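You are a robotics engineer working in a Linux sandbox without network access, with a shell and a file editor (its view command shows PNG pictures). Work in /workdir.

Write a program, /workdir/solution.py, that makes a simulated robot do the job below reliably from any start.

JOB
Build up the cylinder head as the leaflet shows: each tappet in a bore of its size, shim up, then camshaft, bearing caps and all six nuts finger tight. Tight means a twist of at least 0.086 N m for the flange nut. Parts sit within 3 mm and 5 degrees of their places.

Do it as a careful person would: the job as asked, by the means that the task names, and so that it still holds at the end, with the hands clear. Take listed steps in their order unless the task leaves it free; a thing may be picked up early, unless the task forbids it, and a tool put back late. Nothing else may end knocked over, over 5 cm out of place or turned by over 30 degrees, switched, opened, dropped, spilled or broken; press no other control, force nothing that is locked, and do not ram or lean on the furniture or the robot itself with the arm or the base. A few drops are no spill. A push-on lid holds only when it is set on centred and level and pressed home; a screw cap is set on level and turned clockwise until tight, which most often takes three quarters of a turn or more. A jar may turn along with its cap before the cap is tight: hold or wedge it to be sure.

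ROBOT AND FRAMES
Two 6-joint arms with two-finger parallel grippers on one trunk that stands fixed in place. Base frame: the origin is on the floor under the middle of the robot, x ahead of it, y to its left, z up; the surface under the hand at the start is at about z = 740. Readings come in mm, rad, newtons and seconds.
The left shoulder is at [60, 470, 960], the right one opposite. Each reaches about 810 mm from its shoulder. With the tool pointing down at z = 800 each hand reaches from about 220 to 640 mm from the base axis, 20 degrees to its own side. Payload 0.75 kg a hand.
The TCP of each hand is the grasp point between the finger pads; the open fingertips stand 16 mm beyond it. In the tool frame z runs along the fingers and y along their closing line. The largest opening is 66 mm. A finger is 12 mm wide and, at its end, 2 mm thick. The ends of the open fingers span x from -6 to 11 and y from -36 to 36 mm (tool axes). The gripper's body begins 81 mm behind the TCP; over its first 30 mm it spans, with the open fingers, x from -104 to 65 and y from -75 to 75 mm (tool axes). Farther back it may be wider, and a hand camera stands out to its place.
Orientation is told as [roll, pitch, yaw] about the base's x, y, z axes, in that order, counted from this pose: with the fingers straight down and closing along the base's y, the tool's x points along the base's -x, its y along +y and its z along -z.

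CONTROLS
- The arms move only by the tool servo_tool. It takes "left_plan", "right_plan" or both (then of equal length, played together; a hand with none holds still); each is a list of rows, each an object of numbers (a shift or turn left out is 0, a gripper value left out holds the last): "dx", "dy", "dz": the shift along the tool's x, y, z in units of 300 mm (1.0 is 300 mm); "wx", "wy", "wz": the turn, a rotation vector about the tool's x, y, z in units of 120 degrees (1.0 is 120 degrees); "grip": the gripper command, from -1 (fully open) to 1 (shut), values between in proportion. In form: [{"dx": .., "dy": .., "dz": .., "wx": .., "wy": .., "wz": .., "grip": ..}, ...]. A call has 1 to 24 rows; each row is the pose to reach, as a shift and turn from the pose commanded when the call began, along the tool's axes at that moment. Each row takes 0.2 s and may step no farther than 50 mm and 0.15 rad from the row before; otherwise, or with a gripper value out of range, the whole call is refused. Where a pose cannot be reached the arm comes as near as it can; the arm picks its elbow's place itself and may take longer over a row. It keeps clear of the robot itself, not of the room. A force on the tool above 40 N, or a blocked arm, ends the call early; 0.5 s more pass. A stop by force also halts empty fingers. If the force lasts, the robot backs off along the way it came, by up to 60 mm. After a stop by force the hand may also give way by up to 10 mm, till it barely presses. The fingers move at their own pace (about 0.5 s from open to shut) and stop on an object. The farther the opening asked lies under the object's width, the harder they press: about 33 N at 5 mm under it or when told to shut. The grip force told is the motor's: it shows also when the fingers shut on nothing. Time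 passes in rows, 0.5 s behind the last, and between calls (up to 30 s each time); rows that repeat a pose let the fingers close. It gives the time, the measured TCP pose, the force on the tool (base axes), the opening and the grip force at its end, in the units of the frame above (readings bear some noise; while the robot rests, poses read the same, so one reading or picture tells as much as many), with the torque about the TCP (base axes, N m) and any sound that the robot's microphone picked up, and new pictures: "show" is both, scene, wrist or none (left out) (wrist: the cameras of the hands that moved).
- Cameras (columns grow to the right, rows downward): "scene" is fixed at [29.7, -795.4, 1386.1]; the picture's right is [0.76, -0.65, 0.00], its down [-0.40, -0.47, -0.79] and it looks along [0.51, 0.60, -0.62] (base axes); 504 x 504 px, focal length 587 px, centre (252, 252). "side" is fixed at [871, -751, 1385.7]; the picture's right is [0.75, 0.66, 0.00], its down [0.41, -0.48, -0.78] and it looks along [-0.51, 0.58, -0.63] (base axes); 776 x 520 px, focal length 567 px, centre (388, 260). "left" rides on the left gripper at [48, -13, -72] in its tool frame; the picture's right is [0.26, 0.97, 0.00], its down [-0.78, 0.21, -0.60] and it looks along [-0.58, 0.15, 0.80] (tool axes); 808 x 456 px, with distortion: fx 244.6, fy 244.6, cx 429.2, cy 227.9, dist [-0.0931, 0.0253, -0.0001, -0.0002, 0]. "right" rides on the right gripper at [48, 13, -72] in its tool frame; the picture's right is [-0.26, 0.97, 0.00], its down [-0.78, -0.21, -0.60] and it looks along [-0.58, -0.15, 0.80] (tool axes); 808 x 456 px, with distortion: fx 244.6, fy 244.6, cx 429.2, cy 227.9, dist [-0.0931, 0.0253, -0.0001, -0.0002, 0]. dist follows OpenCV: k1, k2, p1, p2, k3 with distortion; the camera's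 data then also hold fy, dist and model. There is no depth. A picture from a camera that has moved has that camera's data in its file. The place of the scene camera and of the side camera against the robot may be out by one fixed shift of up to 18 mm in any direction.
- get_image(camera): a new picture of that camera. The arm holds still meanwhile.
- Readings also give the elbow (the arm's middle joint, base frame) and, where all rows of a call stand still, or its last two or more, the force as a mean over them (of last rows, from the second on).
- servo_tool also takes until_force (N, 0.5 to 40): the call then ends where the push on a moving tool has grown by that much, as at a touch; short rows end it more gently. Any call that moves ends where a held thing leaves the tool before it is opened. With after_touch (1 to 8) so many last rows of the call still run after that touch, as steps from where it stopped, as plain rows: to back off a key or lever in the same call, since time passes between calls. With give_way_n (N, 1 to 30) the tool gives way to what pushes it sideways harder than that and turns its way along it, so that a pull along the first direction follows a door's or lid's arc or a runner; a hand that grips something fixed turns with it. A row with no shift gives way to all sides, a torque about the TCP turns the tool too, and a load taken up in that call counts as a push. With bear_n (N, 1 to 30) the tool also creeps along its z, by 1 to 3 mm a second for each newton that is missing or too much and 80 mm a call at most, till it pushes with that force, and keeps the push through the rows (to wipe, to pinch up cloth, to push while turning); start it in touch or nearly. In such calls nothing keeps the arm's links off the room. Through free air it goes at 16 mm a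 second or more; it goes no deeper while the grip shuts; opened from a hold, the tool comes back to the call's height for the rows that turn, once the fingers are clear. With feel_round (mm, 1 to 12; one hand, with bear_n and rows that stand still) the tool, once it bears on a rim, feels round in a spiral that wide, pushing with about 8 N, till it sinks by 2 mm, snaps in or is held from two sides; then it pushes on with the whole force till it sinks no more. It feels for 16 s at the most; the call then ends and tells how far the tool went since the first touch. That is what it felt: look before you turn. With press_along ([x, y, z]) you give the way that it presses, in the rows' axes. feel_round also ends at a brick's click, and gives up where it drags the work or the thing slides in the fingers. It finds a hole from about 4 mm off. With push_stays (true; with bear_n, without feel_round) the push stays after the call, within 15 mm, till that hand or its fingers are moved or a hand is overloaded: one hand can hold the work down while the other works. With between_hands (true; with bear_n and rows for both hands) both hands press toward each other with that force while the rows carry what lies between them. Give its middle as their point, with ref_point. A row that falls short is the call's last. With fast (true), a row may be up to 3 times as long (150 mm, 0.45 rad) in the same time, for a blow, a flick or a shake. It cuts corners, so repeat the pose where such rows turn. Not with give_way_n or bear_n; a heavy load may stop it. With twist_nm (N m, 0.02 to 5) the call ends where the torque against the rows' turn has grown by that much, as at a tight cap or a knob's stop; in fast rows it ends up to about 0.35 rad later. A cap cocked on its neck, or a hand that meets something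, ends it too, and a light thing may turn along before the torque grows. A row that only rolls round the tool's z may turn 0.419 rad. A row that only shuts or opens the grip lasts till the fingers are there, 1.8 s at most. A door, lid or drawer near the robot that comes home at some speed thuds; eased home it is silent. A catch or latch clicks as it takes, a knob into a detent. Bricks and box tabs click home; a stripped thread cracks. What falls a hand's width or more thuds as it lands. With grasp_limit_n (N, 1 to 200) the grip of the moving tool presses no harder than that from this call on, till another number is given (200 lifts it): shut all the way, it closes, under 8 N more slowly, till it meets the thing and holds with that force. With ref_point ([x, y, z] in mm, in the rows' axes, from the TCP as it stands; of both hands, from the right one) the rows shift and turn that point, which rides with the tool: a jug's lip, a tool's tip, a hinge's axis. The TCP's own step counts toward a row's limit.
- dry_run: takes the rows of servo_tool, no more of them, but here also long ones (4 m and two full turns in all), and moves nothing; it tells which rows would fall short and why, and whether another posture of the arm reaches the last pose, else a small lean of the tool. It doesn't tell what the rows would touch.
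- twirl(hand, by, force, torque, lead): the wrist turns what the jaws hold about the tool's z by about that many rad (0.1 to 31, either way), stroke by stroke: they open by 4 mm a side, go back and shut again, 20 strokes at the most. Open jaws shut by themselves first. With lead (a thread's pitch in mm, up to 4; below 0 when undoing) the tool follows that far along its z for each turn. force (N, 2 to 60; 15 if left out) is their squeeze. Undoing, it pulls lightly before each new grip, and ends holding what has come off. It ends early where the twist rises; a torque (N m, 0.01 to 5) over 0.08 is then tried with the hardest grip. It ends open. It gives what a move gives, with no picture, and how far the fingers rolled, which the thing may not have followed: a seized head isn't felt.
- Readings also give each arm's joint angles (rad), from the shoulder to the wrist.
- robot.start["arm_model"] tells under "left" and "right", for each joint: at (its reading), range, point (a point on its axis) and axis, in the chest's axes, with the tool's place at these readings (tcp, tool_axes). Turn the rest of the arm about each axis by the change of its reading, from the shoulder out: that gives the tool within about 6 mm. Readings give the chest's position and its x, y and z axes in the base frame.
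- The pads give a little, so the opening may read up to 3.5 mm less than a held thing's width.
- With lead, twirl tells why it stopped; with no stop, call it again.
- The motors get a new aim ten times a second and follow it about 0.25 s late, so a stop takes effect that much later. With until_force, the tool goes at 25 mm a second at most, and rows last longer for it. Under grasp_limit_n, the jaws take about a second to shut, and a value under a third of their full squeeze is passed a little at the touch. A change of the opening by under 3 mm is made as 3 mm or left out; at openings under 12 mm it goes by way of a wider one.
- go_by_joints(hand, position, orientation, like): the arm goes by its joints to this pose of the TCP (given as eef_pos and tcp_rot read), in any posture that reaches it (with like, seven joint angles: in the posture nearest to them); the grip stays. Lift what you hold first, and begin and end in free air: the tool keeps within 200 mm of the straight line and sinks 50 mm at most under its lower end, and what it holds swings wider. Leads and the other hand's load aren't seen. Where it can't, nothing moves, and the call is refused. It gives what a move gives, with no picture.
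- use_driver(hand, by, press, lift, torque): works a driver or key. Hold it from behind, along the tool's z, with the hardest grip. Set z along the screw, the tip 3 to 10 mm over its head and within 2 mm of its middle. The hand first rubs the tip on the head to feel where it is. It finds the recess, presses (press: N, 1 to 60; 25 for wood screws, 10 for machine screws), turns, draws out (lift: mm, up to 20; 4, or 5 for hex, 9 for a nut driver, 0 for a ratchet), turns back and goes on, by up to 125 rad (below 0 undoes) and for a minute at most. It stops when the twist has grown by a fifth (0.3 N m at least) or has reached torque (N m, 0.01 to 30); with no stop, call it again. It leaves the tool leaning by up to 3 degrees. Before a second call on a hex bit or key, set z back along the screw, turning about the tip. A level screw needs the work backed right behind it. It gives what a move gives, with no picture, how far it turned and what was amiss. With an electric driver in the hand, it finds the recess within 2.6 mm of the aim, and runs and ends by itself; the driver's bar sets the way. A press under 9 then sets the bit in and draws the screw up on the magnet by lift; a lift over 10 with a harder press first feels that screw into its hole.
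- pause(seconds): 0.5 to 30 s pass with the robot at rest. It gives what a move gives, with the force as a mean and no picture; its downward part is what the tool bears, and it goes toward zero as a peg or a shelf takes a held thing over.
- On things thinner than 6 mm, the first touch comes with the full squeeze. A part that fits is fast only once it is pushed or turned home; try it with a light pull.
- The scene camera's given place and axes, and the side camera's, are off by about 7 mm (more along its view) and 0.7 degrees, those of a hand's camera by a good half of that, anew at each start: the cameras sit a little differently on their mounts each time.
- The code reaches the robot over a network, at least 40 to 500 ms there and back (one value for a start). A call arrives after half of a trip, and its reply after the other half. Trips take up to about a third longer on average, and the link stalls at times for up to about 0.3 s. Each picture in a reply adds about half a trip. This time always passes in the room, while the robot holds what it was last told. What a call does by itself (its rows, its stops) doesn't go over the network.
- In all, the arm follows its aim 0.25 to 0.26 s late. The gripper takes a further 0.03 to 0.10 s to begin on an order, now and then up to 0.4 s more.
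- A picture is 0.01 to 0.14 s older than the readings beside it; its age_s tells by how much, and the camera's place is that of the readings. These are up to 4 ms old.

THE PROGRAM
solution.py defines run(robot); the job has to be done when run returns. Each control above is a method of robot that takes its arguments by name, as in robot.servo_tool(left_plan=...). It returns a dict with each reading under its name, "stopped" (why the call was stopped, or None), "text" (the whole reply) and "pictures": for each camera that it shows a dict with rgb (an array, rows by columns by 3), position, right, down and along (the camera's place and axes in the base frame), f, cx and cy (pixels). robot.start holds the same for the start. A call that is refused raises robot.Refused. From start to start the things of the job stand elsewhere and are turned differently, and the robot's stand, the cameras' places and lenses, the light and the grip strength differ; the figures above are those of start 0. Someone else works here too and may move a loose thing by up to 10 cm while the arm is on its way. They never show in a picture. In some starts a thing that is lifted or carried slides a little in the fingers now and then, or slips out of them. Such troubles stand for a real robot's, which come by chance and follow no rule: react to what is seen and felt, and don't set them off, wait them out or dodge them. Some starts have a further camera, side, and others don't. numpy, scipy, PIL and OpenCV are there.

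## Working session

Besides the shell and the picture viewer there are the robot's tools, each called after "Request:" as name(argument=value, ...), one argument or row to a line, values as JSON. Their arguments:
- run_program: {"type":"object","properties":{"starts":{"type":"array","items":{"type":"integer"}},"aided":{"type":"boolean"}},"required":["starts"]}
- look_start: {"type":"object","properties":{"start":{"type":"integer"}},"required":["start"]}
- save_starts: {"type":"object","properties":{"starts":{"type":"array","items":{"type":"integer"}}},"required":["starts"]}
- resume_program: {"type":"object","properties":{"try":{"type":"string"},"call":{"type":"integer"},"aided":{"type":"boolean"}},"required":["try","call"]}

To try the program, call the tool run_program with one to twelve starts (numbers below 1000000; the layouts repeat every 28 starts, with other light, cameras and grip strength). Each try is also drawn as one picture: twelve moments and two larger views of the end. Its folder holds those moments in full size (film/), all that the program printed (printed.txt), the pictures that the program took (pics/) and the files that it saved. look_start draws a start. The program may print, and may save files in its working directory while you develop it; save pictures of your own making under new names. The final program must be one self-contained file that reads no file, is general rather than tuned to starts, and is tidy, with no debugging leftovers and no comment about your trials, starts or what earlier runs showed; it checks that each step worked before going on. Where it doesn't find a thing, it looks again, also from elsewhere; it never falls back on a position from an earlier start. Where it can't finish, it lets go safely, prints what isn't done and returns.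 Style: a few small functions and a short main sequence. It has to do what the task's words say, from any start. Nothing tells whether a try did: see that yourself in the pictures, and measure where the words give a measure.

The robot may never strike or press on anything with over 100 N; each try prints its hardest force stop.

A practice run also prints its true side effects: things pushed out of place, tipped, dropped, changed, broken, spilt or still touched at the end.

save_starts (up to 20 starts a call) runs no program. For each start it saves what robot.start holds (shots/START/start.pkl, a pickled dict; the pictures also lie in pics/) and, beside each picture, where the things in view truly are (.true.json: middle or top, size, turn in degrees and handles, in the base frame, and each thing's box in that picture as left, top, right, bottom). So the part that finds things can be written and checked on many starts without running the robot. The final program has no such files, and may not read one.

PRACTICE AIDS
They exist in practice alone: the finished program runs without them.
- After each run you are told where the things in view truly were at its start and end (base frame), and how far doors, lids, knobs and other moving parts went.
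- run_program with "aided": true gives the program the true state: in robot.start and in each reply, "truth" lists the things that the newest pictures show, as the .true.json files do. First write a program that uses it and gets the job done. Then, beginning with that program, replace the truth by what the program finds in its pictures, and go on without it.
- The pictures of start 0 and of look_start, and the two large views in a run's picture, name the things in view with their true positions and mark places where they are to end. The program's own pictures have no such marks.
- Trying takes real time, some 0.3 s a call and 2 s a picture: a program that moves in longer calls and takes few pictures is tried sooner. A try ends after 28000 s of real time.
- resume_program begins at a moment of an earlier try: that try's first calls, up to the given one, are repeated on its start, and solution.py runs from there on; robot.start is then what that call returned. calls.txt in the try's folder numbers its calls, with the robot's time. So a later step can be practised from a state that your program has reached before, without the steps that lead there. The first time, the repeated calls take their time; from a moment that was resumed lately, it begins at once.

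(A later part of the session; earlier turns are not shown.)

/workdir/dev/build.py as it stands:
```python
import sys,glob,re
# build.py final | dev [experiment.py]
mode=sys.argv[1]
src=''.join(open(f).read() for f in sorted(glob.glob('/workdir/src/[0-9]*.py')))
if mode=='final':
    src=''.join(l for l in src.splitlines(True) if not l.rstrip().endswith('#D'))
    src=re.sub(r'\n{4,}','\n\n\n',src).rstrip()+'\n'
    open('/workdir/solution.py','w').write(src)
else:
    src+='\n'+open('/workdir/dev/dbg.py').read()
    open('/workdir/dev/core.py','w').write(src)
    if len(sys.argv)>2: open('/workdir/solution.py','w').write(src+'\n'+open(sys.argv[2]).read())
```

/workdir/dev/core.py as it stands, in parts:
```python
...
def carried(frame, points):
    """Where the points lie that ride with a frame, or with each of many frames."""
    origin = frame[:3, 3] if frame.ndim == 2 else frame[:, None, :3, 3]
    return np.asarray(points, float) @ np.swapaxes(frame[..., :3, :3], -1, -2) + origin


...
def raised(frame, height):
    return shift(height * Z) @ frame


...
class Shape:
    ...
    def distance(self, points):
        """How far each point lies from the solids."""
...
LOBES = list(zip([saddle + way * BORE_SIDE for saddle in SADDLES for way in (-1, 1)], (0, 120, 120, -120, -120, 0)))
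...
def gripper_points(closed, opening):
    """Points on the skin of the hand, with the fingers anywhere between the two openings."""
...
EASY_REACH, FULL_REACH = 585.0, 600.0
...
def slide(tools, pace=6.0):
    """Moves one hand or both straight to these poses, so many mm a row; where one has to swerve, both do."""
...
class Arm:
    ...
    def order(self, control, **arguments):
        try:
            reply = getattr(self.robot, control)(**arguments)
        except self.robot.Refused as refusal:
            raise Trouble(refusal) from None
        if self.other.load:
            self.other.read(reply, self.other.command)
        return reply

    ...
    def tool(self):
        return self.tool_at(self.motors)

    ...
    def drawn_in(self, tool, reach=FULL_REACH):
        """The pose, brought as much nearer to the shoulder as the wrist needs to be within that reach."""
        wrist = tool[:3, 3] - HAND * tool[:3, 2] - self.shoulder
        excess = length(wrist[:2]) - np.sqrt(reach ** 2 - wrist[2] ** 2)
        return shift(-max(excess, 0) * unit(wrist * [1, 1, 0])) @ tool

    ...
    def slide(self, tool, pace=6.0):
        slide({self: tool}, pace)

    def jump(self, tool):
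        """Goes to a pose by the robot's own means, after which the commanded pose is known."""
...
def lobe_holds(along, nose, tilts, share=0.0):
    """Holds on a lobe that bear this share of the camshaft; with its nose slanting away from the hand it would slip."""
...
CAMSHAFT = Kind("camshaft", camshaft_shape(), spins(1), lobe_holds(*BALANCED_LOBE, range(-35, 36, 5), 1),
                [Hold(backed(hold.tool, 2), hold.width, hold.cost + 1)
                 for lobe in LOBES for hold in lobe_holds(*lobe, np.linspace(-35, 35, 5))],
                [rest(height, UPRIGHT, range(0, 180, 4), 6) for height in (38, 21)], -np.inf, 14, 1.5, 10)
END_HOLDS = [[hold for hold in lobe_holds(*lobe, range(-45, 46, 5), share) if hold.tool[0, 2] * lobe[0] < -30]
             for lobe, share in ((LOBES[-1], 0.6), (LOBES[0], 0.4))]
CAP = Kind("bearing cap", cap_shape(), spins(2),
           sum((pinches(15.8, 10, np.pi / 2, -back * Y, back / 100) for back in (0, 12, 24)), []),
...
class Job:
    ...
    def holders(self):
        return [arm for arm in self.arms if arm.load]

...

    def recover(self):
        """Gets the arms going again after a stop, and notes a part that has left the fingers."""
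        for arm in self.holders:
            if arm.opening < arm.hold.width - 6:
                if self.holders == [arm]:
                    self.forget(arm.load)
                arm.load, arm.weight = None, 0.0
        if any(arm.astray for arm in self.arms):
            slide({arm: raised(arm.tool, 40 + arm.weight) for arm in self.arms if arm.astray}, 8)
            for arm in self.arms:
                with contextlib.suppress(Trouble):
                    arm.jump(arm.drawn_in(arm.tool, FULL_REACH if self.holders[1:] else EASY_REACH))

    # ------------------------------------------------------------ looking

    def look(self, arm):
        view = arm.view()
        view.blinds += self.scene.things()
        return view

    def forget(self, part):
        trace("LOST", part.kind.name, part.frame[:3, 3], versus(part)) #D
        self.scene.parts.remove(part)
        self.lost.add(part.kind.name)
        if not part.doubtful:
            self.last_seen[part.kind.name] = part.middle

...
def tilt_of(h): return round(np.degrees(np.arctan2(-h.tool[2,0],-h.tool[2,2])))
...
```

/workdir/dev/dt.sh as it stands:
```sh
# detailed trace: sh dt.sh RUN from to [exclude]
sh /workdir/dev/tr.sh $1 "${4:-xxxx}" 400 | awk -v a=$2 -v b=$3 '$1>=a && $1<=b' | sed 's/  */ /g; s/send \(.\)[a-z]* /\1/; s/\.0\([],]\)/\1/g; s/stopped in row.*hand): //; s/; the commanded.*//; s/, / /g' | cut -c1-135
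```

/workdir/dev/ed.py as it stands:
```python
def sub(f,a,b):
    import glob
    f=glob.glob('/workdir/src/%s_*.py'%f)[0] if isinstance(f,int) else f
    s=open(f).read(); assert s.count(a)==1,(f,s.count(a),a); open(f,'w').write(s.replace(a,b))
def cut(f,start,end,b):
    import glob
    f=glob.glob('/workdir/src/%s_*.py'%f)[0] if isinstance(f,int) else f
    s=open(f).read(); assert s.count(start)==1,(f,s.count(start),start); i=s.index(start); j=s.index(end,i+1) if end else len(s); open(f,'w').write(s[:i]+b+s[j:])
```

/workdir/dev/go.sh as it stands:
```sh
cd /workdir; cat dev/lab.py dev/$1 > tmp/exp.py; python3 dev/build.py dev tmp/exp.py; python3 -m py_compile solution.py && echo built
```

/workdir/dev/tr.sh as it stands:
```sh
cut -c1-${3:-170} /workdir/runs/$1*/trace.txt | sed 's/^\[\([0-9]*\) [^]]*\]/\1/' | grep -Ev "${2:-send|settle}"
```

```bash
cd /workdir && grep -n "def camshaft_shape" -A22 src/2_shapes.py; grep -n "def finger_shape" -B12 -A50 src/2_shapes.py | tail -75; cat > tmp/a.py <<'EOF'
from core import *
for h in END_HOLDS[0]:
    roll=np.degrees(np.arctan2(-h.tool[1,2],-h.tool[2,2]))
    if abs(roll)<1 or abs(roll-20)<1 or abs(roll-90)<1:
        p=carried(h.tool,gripper_points(h.width,h.width));p=p[p[:,0]>135]
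        print(round(roll),round(np.degrees(np.arcsin(h.tool[0,2]))),tilt_of(h),CAMSHAFT.shape.distance(p).min().round(1),end=' | ')
EOF
dev/py ../tmp/a.py
```

```text
244:def camshaft_shape():
245-    """Origin in the middle journal, x towards the sprocket, the outer lobes' noses up."""
246-    shape = Shape(shade)
247-    shape.rod(-133.3 * X, 173.7 * X, 12, 0, (40, 0, 0))
248-    for lobe, roll in LOBES:
249-        nose = turn(roll * DEG * X)[:3, 2]
250-        for out, radius, count in ((0, 16.4, 10), (8.1, 11.7, 8), (16.3, 7, 6)):
251-            shape.rod((lobe - 6) * X + out * nose, (lobe + 6) * X + out * nose, radius, -1, (3, count, count))
252-        for way in (-1, 1):
253-            shape.ring((lobe + 6 * way) * X, 12, 1, 20, way * X)
254-    for collar in (81, 103):
255-        shape.rod((collar - 1.2) * X, (collar + 1.2) * X, 15.5, 0, (0, 10, 10))
256-    shape.rod(159.5 * X, 164 * X, 28, -1, (2, 20, 20))
257-    return shape
258-
259-
260-def cradle_shape():
261-    """Origin in the middle of the plate's top."""
262-    shape, end, side = Shape(warmth), 114.5, 27.5
263-    shape.box([-end, -side, BENCH - PLATE], [end, side, 0])
264-    for way, post in ((-1, -92), (1, 46)):
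265-        shape.line([-end, way * side, 0], [end, way * side, 0], -way * Y, Z, 1, 36)
266-        shape.line([way * end, -side, 0], [way * end, side, 0], -way * X, Z, 1, 18)
176-            shape.box([saddle - 8, way * 9.8, 0], [saddle + 8, end, top])
177-            shape.rod([saddle, way * STUD_SIDE, top], [saddle, way * STUD_SIDE, STUD_TOP], 3.65, -1, (8, 4, 6))
178-            shape.line([face, -31.7, 0], [face, 31.7, 0], Z, way * X, -1, 12)
179-            shape.line([saddle - 7, end, 0], [saddle + 7, end, 0], Z, way * Y, -1, 4)
180-            shape.line([saddle - 7, end, top], [saddle + 7, end, top], -Z, way * Y, -1, 4)
181-            shape.line([saddle - 7, way * 12.2, top], [saddle + 7, way * 12.2, top], way * Y, Z, 1, 4)
182-            for side in (-1, 1):
183-                shape.line([face, side * 12.2, top], [face, side * 31.7, top], -Z, way * X, -1, 5)
184-                shape.line([face, side * 31.7, 0], [face, side * 31.7, top], -side * Y, way * X, 0, 5)
185-    return shape
186-
187-
188:def finger_shape(opening):
189-    """Both fingers in the tool frame; each is a wedge that widens away from its tip."""
190-    shape = Shape(not_black)
191-    shape.low, shape.high = np.array([-30, -80, -90]), np.array([30, 80, FINGERTIP])
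192-    for way in (-1, 1):
193-        inner = opening / 2 + 0.15
194-        tip = np.array([0, way * inner, FINGERTIP])
195-        far, near = np.array([-0.36, way * 0.099, -1]), np.array([0.21, way * 0.412, -1])
196-        shape.line(tip + 7.1 * X, tip - 0.8 * X, -Z, -Z, -1, 8)
197-        shape.line(tip - 1.53 * X + far, tip - 1.53 * X + 50 * far, X, X - Z, -1, 24)
198-        corner = tip + [7.8, way * 2.88, 0]
199-        shape.line(corner + near, corner + 33 * near, -X, -X - Z, -1, 24)
200-        normals = unit(np.array([Z, [1, 0, 0.21], [-1, 0, 0.36], [0, -way, -0.099], [0, way, 0.412]]))
201-        shape.blocks.append((normals, (normals * [tip, corner, tip - 1.53 * X, tip, corner]).sum(1)))
202-    return shape
203-
204-
205-def tappet_shape(radius):
206-    shape = Shape(whiteness)
207-    shape.rod(0 * Z, 27 * Z, radius)
208-    shape.ring(27 * Z, radius - 0.4, SHINY, 30)
209-    shape.ring(27 * Z, radius - 2.62, -SHINY, 42)
210-    shape.ring(0 * Z, radius - 0.2, SHINY, 54, -Z)
211-    shape.band(0.3, 26.7, radius, SHINY, 72)
212-    shape.band(12, 15, radius, -1, 30)
213-    return shape
214-
215-
216-def cap_shape():
217-    shape, half, end = Shape(whiteness, whiteness), 7.9, 31.85
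218-    shape.box([-half, -end, 0], [half, end, 20])
219-    shape.face([(half, end, 20), (-half, end, 20), (-half, -end, 20), (half, -end, 20)], 2.6)
220-    arch = [(half, -12.2 * np.cos(angle), 12.2 * np.sin(angle)) for angle in np.linspace(0, np.pi, 15)]
221-    for spin in spins(2):
222-        shape.face(carried(spin, [*arch, (half, end, 0), (half, end, 20), (half, -end, 20), (half, -end, 0)]), 2.6)
223-        shape.face(carried(spin, [(half, end, 0), (-half, end, 0), (-half, end, 20), (half, end, 20)]), 1.3)
224-        shape.face(carried(spin, [(half, 12.2, 0), (-half, 12.2, 0), (-half, end, 0), (half, end, 0)]), 2.2)
225-        for height, axis in ((0, -Z), (20, Z)):
226-            shape.ring(carried(spin, [0, STUD_SIDE, height]), 4.45, -SHINY, 16, axis)
227-    return shape
228-
229-
230-def nut_shape():
231-    shape, corners = Shape(warmth, whiteness), 7.5 * spins(6)[:, :3, 1]
232-    shape.rod(0 * Z, 1.6 * Z, 7.7, 1, (0, 12, 0))
233-    shape.rod(1.7 * Z, 12 * Z, 6.5, 1, (6, 0, 0), corners)
234-    shape.face(corners + 12 * Z, 1.5)
235-    shape.ring(0 * Z, 7.5, SHINY, 24, -Z)
236-    shape.band(0, 0.9, 7.9, SHINY, 42)
237-    for height, axis in ((0, -Z), (12, Z)):
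238-        shape.ring(height * Z, 4.08, -SHINY, 30, axis)
90 -45 -45 0.0 | 90 -40 -40 0.0 | 90 -35 -35 0.8 | 90 -30 -30 3.6 | 90 -25 -25 7.0 | 90 -20 -20 8.4 | 90 -15 -15 11.2 | 90 -15 -48 14.3 | 90 -20 -43 10.6 | 90 -25 -38 7.1 | 90 -30 -33 4.2 | 90 -35 -28 1.4 | 90 -40 -23 0.7 | 90 -45 -18 0.0 | 20 -45 -45 0.0 | 20 -40 -40 0.0 | 20 -35 -35 0.8 | 20 -30 -30 3.6 | 20 -25 -25 7.0 | 20 -20 -20 8.4 | 20 -15 -15 11.2 | 20 -15 15 13.1 | 20 -20 20 10.6 | 20 -25 25 7.1 | 20 -30 30 4.2 | 20 -35 35 1.4 | 20 -40 40 0.7 | 20 -45 45 0.0 | 0 -45 -45 0.0 | 0 -40 -40 0.0 | 0 -35 -35 0.8 | 0 -30 -30 3.6 | 0 -25 -25 7.0 | 0 -20 -20 8.4 | 0 -15 -15 11.2 | 0 -15 15 14.3 | 0 -20 20 10.6 | 0 -25 25 7.1 | 0 -30 30 4.2 | 0 -35 35 1.4 | 0 -40 40 0.7 | 0 -45 45 0.0 | 
```

```bash
cd /workdir && cat > tmp/e.py <<'EOF'
from ed import *
cut(5,'END_HOLDS = ','CAP = Kind','''END_HOLDS = [[hold for hold in lobe_holds(*lobe, range(-most, most + 1, 5), share) if hold.tool[0, 2] * lobe[0] < -30]
             for lobe, most, share in ((LOBES[-1], 30, 0.6), (LOBES[0], 45, 0.4))]
''')
sub(4,'        if self.other.load:\n','        if self.other.weight:\n')
EOF
dev/py ../tmp/e.py; python3 dev/build.py dev; dev/py q2.py | sed 's/array//g; s/ room.*\] / /' 
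```

```text
0  | tq 12.3 tilt -20 roll 20 | tq 6.7 tilt 14 roll 0 d 0.1 gap 1 0.9s
1 none
2  | tq 10.8 tilt -14 roll 0 | tq 7.2 tilt 14 roll 0 d 0.1 gap 1 1.0s
3  | tq 13.1 tilt -20 roll 19 | tq 7.0 tilt 14 roll 0 d 0.0 gap 0 0.9s
4 none
5  | tq 11.7 tilt -20 roll 19 | tq 7.2 tilt 14 roll 0 d 0.3 gap 1 1.0s
6  | tq 11.5 tilt -14 roll 19 | tq 8.3 tilt 14 roll 0 d 0.7 gap 1 0.7s
7  | tq 9.8 tilt -14 roll 0 | tq 9.9 tilt 20 roll 0 d 0.0 gap 1 0.9s
8  | tq 12.1 tilt -20 roll 19 | tq 7.9 tilt 14 roll 0 d 0.0 gap 1 0.8s
9  | tq 10.7 tilt -20 roll 0 | tq 6.6 tilt 14 roll 0 d 0.1 gap 1 0.9s
10  | tq 9.4 tilt -14 roll 0 | tq 9.2 tilt 20 roll 0 d 0.0 gap 1 0.8s
11  | tq 13.6 tilt -20 roll 29 | tq 8.8 tilt 14 roll 10 d 0.0 gap 1 0.8s
12  | tq 11.2 tilt -14 roll 19 | tq 9.2 tilt 20 roll 10 d 0.2 gap 1 0.7s
13  | tq 12.5 tilt -20 roll 20 | tq 7.5 tilt 14 roll 0 d 0.9 gap 1 0.7s
14  | tq 12.3 tilt -20 roll 29 | tq 8.9 tilt 14 roll 10 d 0.0 gap 1 0.7s
15  | tq 10.1 tilt -14 roll 0 | tq 9.3 tilt 14 roll 0 d 0.1 gap 1 0.8s
16  | tq 12.9 tilt -20 roll 19 | tq 8.2 tilt 14 roll 0 d 0.1 gap 1 0.8s
17  | tq 10.8 tilt -14 roll 0 | tq 8.3 tilt 14 roll 0 d 1.1 gap 1 0.8s
18  | tq 11.0 tilt -14 roll 10 | tq 8.1 tilt 25 roll 0 d 0.0 gap 1 0.8s
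19  | tq 10.9 tilt -14 roll 0 | tq 7.1 tilt 14 roll 0 d 0.0 gap 1 0.9s
20  | tq 11.3 tilt -20 roll 19 | tq 8.0 tilt 14 roll 0 d 0.6 gap 1 0.9s
21  | tq 12.0 tilt -14 roll 19 | tq 9.7 tilt 39 roll 19 d 0.0 gap 1 0.7s
22  | tq 11.5 tilt -20 roll 0 | tq 6.4 tilt 14 roll 0 d 0.1 gap 1 1.0s
23  | tq 12.9 tilt -20 roll 20 | tq 8.6 tilt 14 roll 10 d 0.0 gap 1 0.8s
24  | tq 12.6 tilt -29 roll 10 | tq 5.3 tilt 14 roll -10 d 1.6 gap 1 0.8s
25  | tq 11.4 tilt -14 roll 19 | tq 9.4 tilt 25 roll 10 d 0.0 gap 1 0.7s
26  | tq 11.7 tilt -14 roll 0 | tq 6.7 tilt 14 roll 0 d 0.4 gap 1 0.9s
27  | tq 11.3 tilt -14 roll 19 | tq 10.1 tilt 14 roll 20 d 0.1 gap 1 0.8s
```

View /workdir/runs/051_start19/film.png

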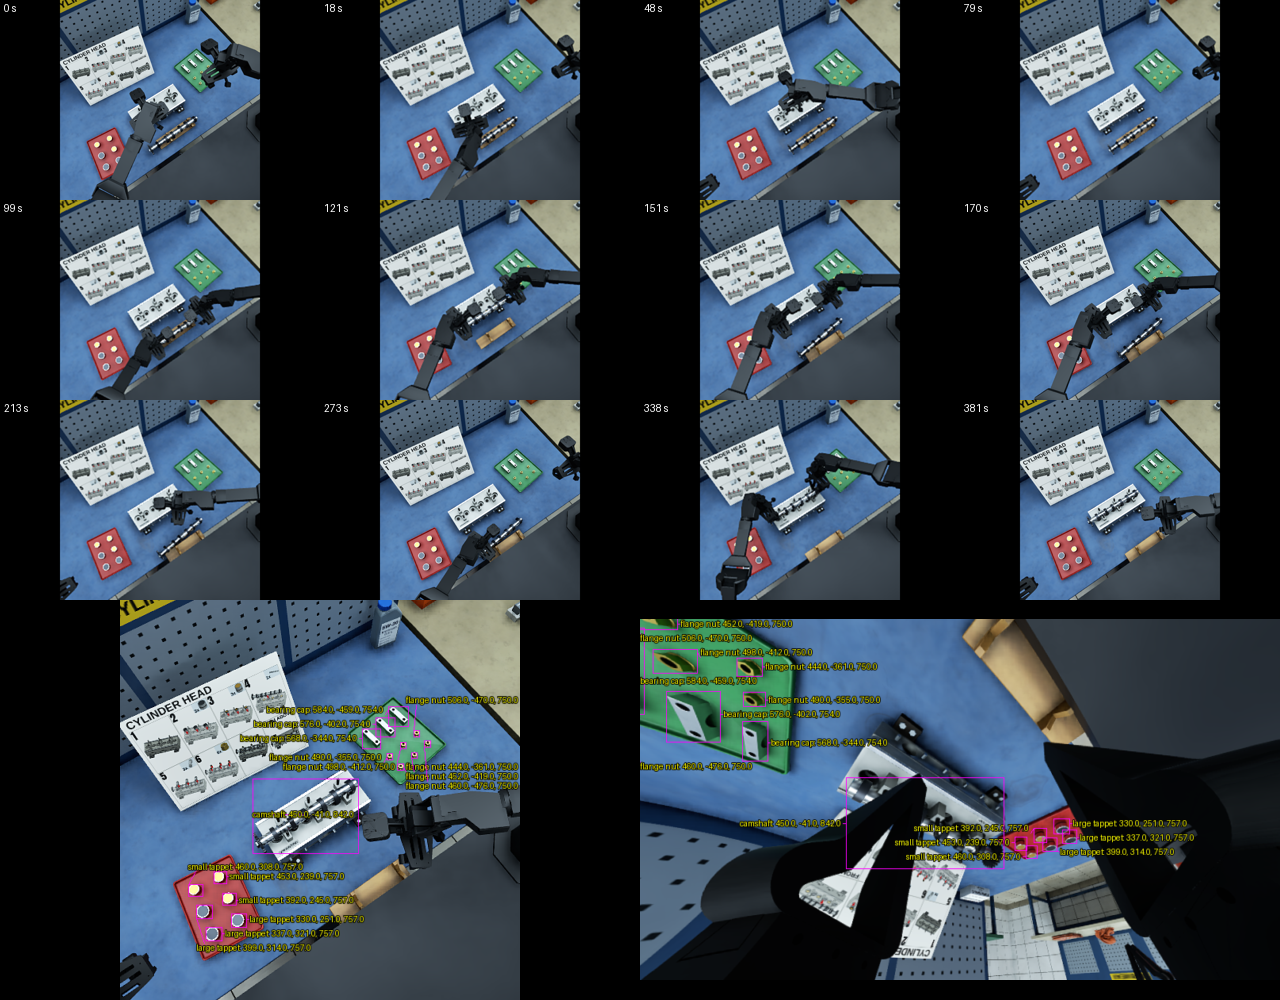

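```bash
cd /workdir && sh dev/dt.sh 051_start5 110 150 "lower" | cut -c1-120 | awk 'NR<16 || NR%4==0'
```

```text
110 l16 at [311 4.3 913.5] e [-2 -68 -22 1 3 -10] q [-967 388 1626 -428 724 -2446] w 33.5 F [0 -0.5 -12] 
110 r16 at [337 -245 918.5] e [-2 -43 -11 7 2 5] q [492 235 1813 354 1348 1824] w 33.7 F [-0.4 0.1 -7.5] 
111 l15 at [399.6 8.6 914.1] e [4 -18 -23 -5 2 14] q [-808 558 1336 -460 908 -2289] w 33.7 F [-7.5 7.8 -6.7] 
111 r15 at [417.1 -241.6 916.5] e [-2 -10 -16 12 13 16] q [411 454 1479 346 1471 1825] w 33.7 F [-6.8 -2.4 -5.3] 
111 DROP ['left'] [405.9 -116.5 905.6]
112 l2 at [400.8 7.8 915.9] e [3 -18 -17 -5 1 2] q [-808 558 1330 -461 909 -2277] w 59.8 F [-5.1 4.6 -1.5] 
113 !! sound ['heard: thud']
113 l1 at [401.4 6.6 918.2] e [3 -18 -11 -5 -0 3] q [-808 558 1324 -460 910 -2278] w 0.0 F [-5.8 5.4 -1.2] 
113 DROPPED [0]
114 l1 at [401.1 6.9 914.7] e [0 -5 -3 0 3 -1] q [-808 562 1327 -461 907 -2277] w 0.0 F [0 -0.3 1.9] 
114 r1 at [418 -245.7 912.2] e [3 -8 -0 7 0 3] q [404 464 1479 340 1476 1838] w 33.7 F [-2.5 -2 -1] 
114 TROUBLE with both the camshaft was DROPPED
115 l6 at [400.1 7.9 957.8] e [-0 -38 -23 1 4 -6] q [-808 514 1262 -429 1007 -2330] w 0.0 F [-1.6 -0.4 -4.2] 
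115 r6 at [418.1 -243.4 960.1] e [-3 -50 -13 4 8 -11] q [407 413 1394 343 1595 1898] w 33.7 F [0.5 1.3 -10.4] 
118 r2 at [418.6 -245.4 957.2] e [6 -6 1 6 -4 5] q [404 417 1398 338 1592 1886] w 33.7 F [2.7 -1.9 1.5] 
119 r2 at [418.2 -244.9 952] e [7 -6 -0 14 -5 7] q [405 425 1404 339 1585 1885] w 33.7 F [2.6 -2.5 2.3] 
123 r2 at [417.5 -244.3 928.3] e [2 -8 -0 8 -5 3] q [408 454 1440 337 1533 1861] w 33.7 F [1.9 -2.1 1.7] 
127 r2 at [417.8 -244.3 905.7] e [4 -9 -2 4 -5 18] q [406 483 1474 342 1476 1834] w 33.7 F [1.3 -1.1 2] 
131 r2 at [417.2 -243.7 882.5] e [4 -8 -4 8 -3 17] q [407 514 1506 348 1417 1811] w 33.7 F [2.1 -2.1 0.1] 
135 r2 at [417.3 -244.2 859.7] e [2 -10 0 13 -8 15] q [407 549 1529 349 1363 1795] w 33.8 F [0.7 -2 -0.5] 
139 r2 at [417.2 -244.7 836.7] e [4 -15 3 5 -11 18] q [406 588 1547 354 1310 1765] w 33.8 F [-0.4 -1.1 -0.6] 
143 r2 at [414.7 -243.1 825.9] e [-4 12 -1 -4 -22 -0] q [408 602 1566 366 1277 1760] w 33.7 F [-6.6 -2.6 22.2] 
145 TROUBLE the camshaft was DROPPED
148 r2 at [426.9 -242.4 880.7] e [0 -42 -15 2 9 6] q [400 542 1462 348 1428 1817] w 39.8 F [-1.5 -0.4 -4] 
```

```bash
cd /workdir && cat > tmp/e.py <<'EOF'
from ed import *
cut(7,'    def recover(self):','    # ------------------------------------------------------------ looking','''    def note_losses(self):
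        """Notes which hands have lost their load, and forgets a part that no hand holds any more."""
        for arm in self.holders:
            if arm.opening < arm.hold.width - 6:
                if not arm.other.load:
                    self.forget(arm.load)
                arm.load, arm.weight = None, 0.0

    def recover(self):
        """Gets the arms going again after a stop."""
        self.note_losses()
        if any(arm.astray for arm in self.arms):
            slide({arm: raised(arm.tool, 40 + arm.weight) for arm in self.arms if arm.astray}, 8)
            for arm in self.arms:
                with contextlib.suppress(Trouble):
                    arm.jump(arm.drawn_in(arm.tool, FULL_REACH if self.holders[1:] else EASY_REACH))
            self.note_losses()

''')
EOF
dev/py ../tmp/e.py; sh dev/go.sh y15.py
```

```text
built
```

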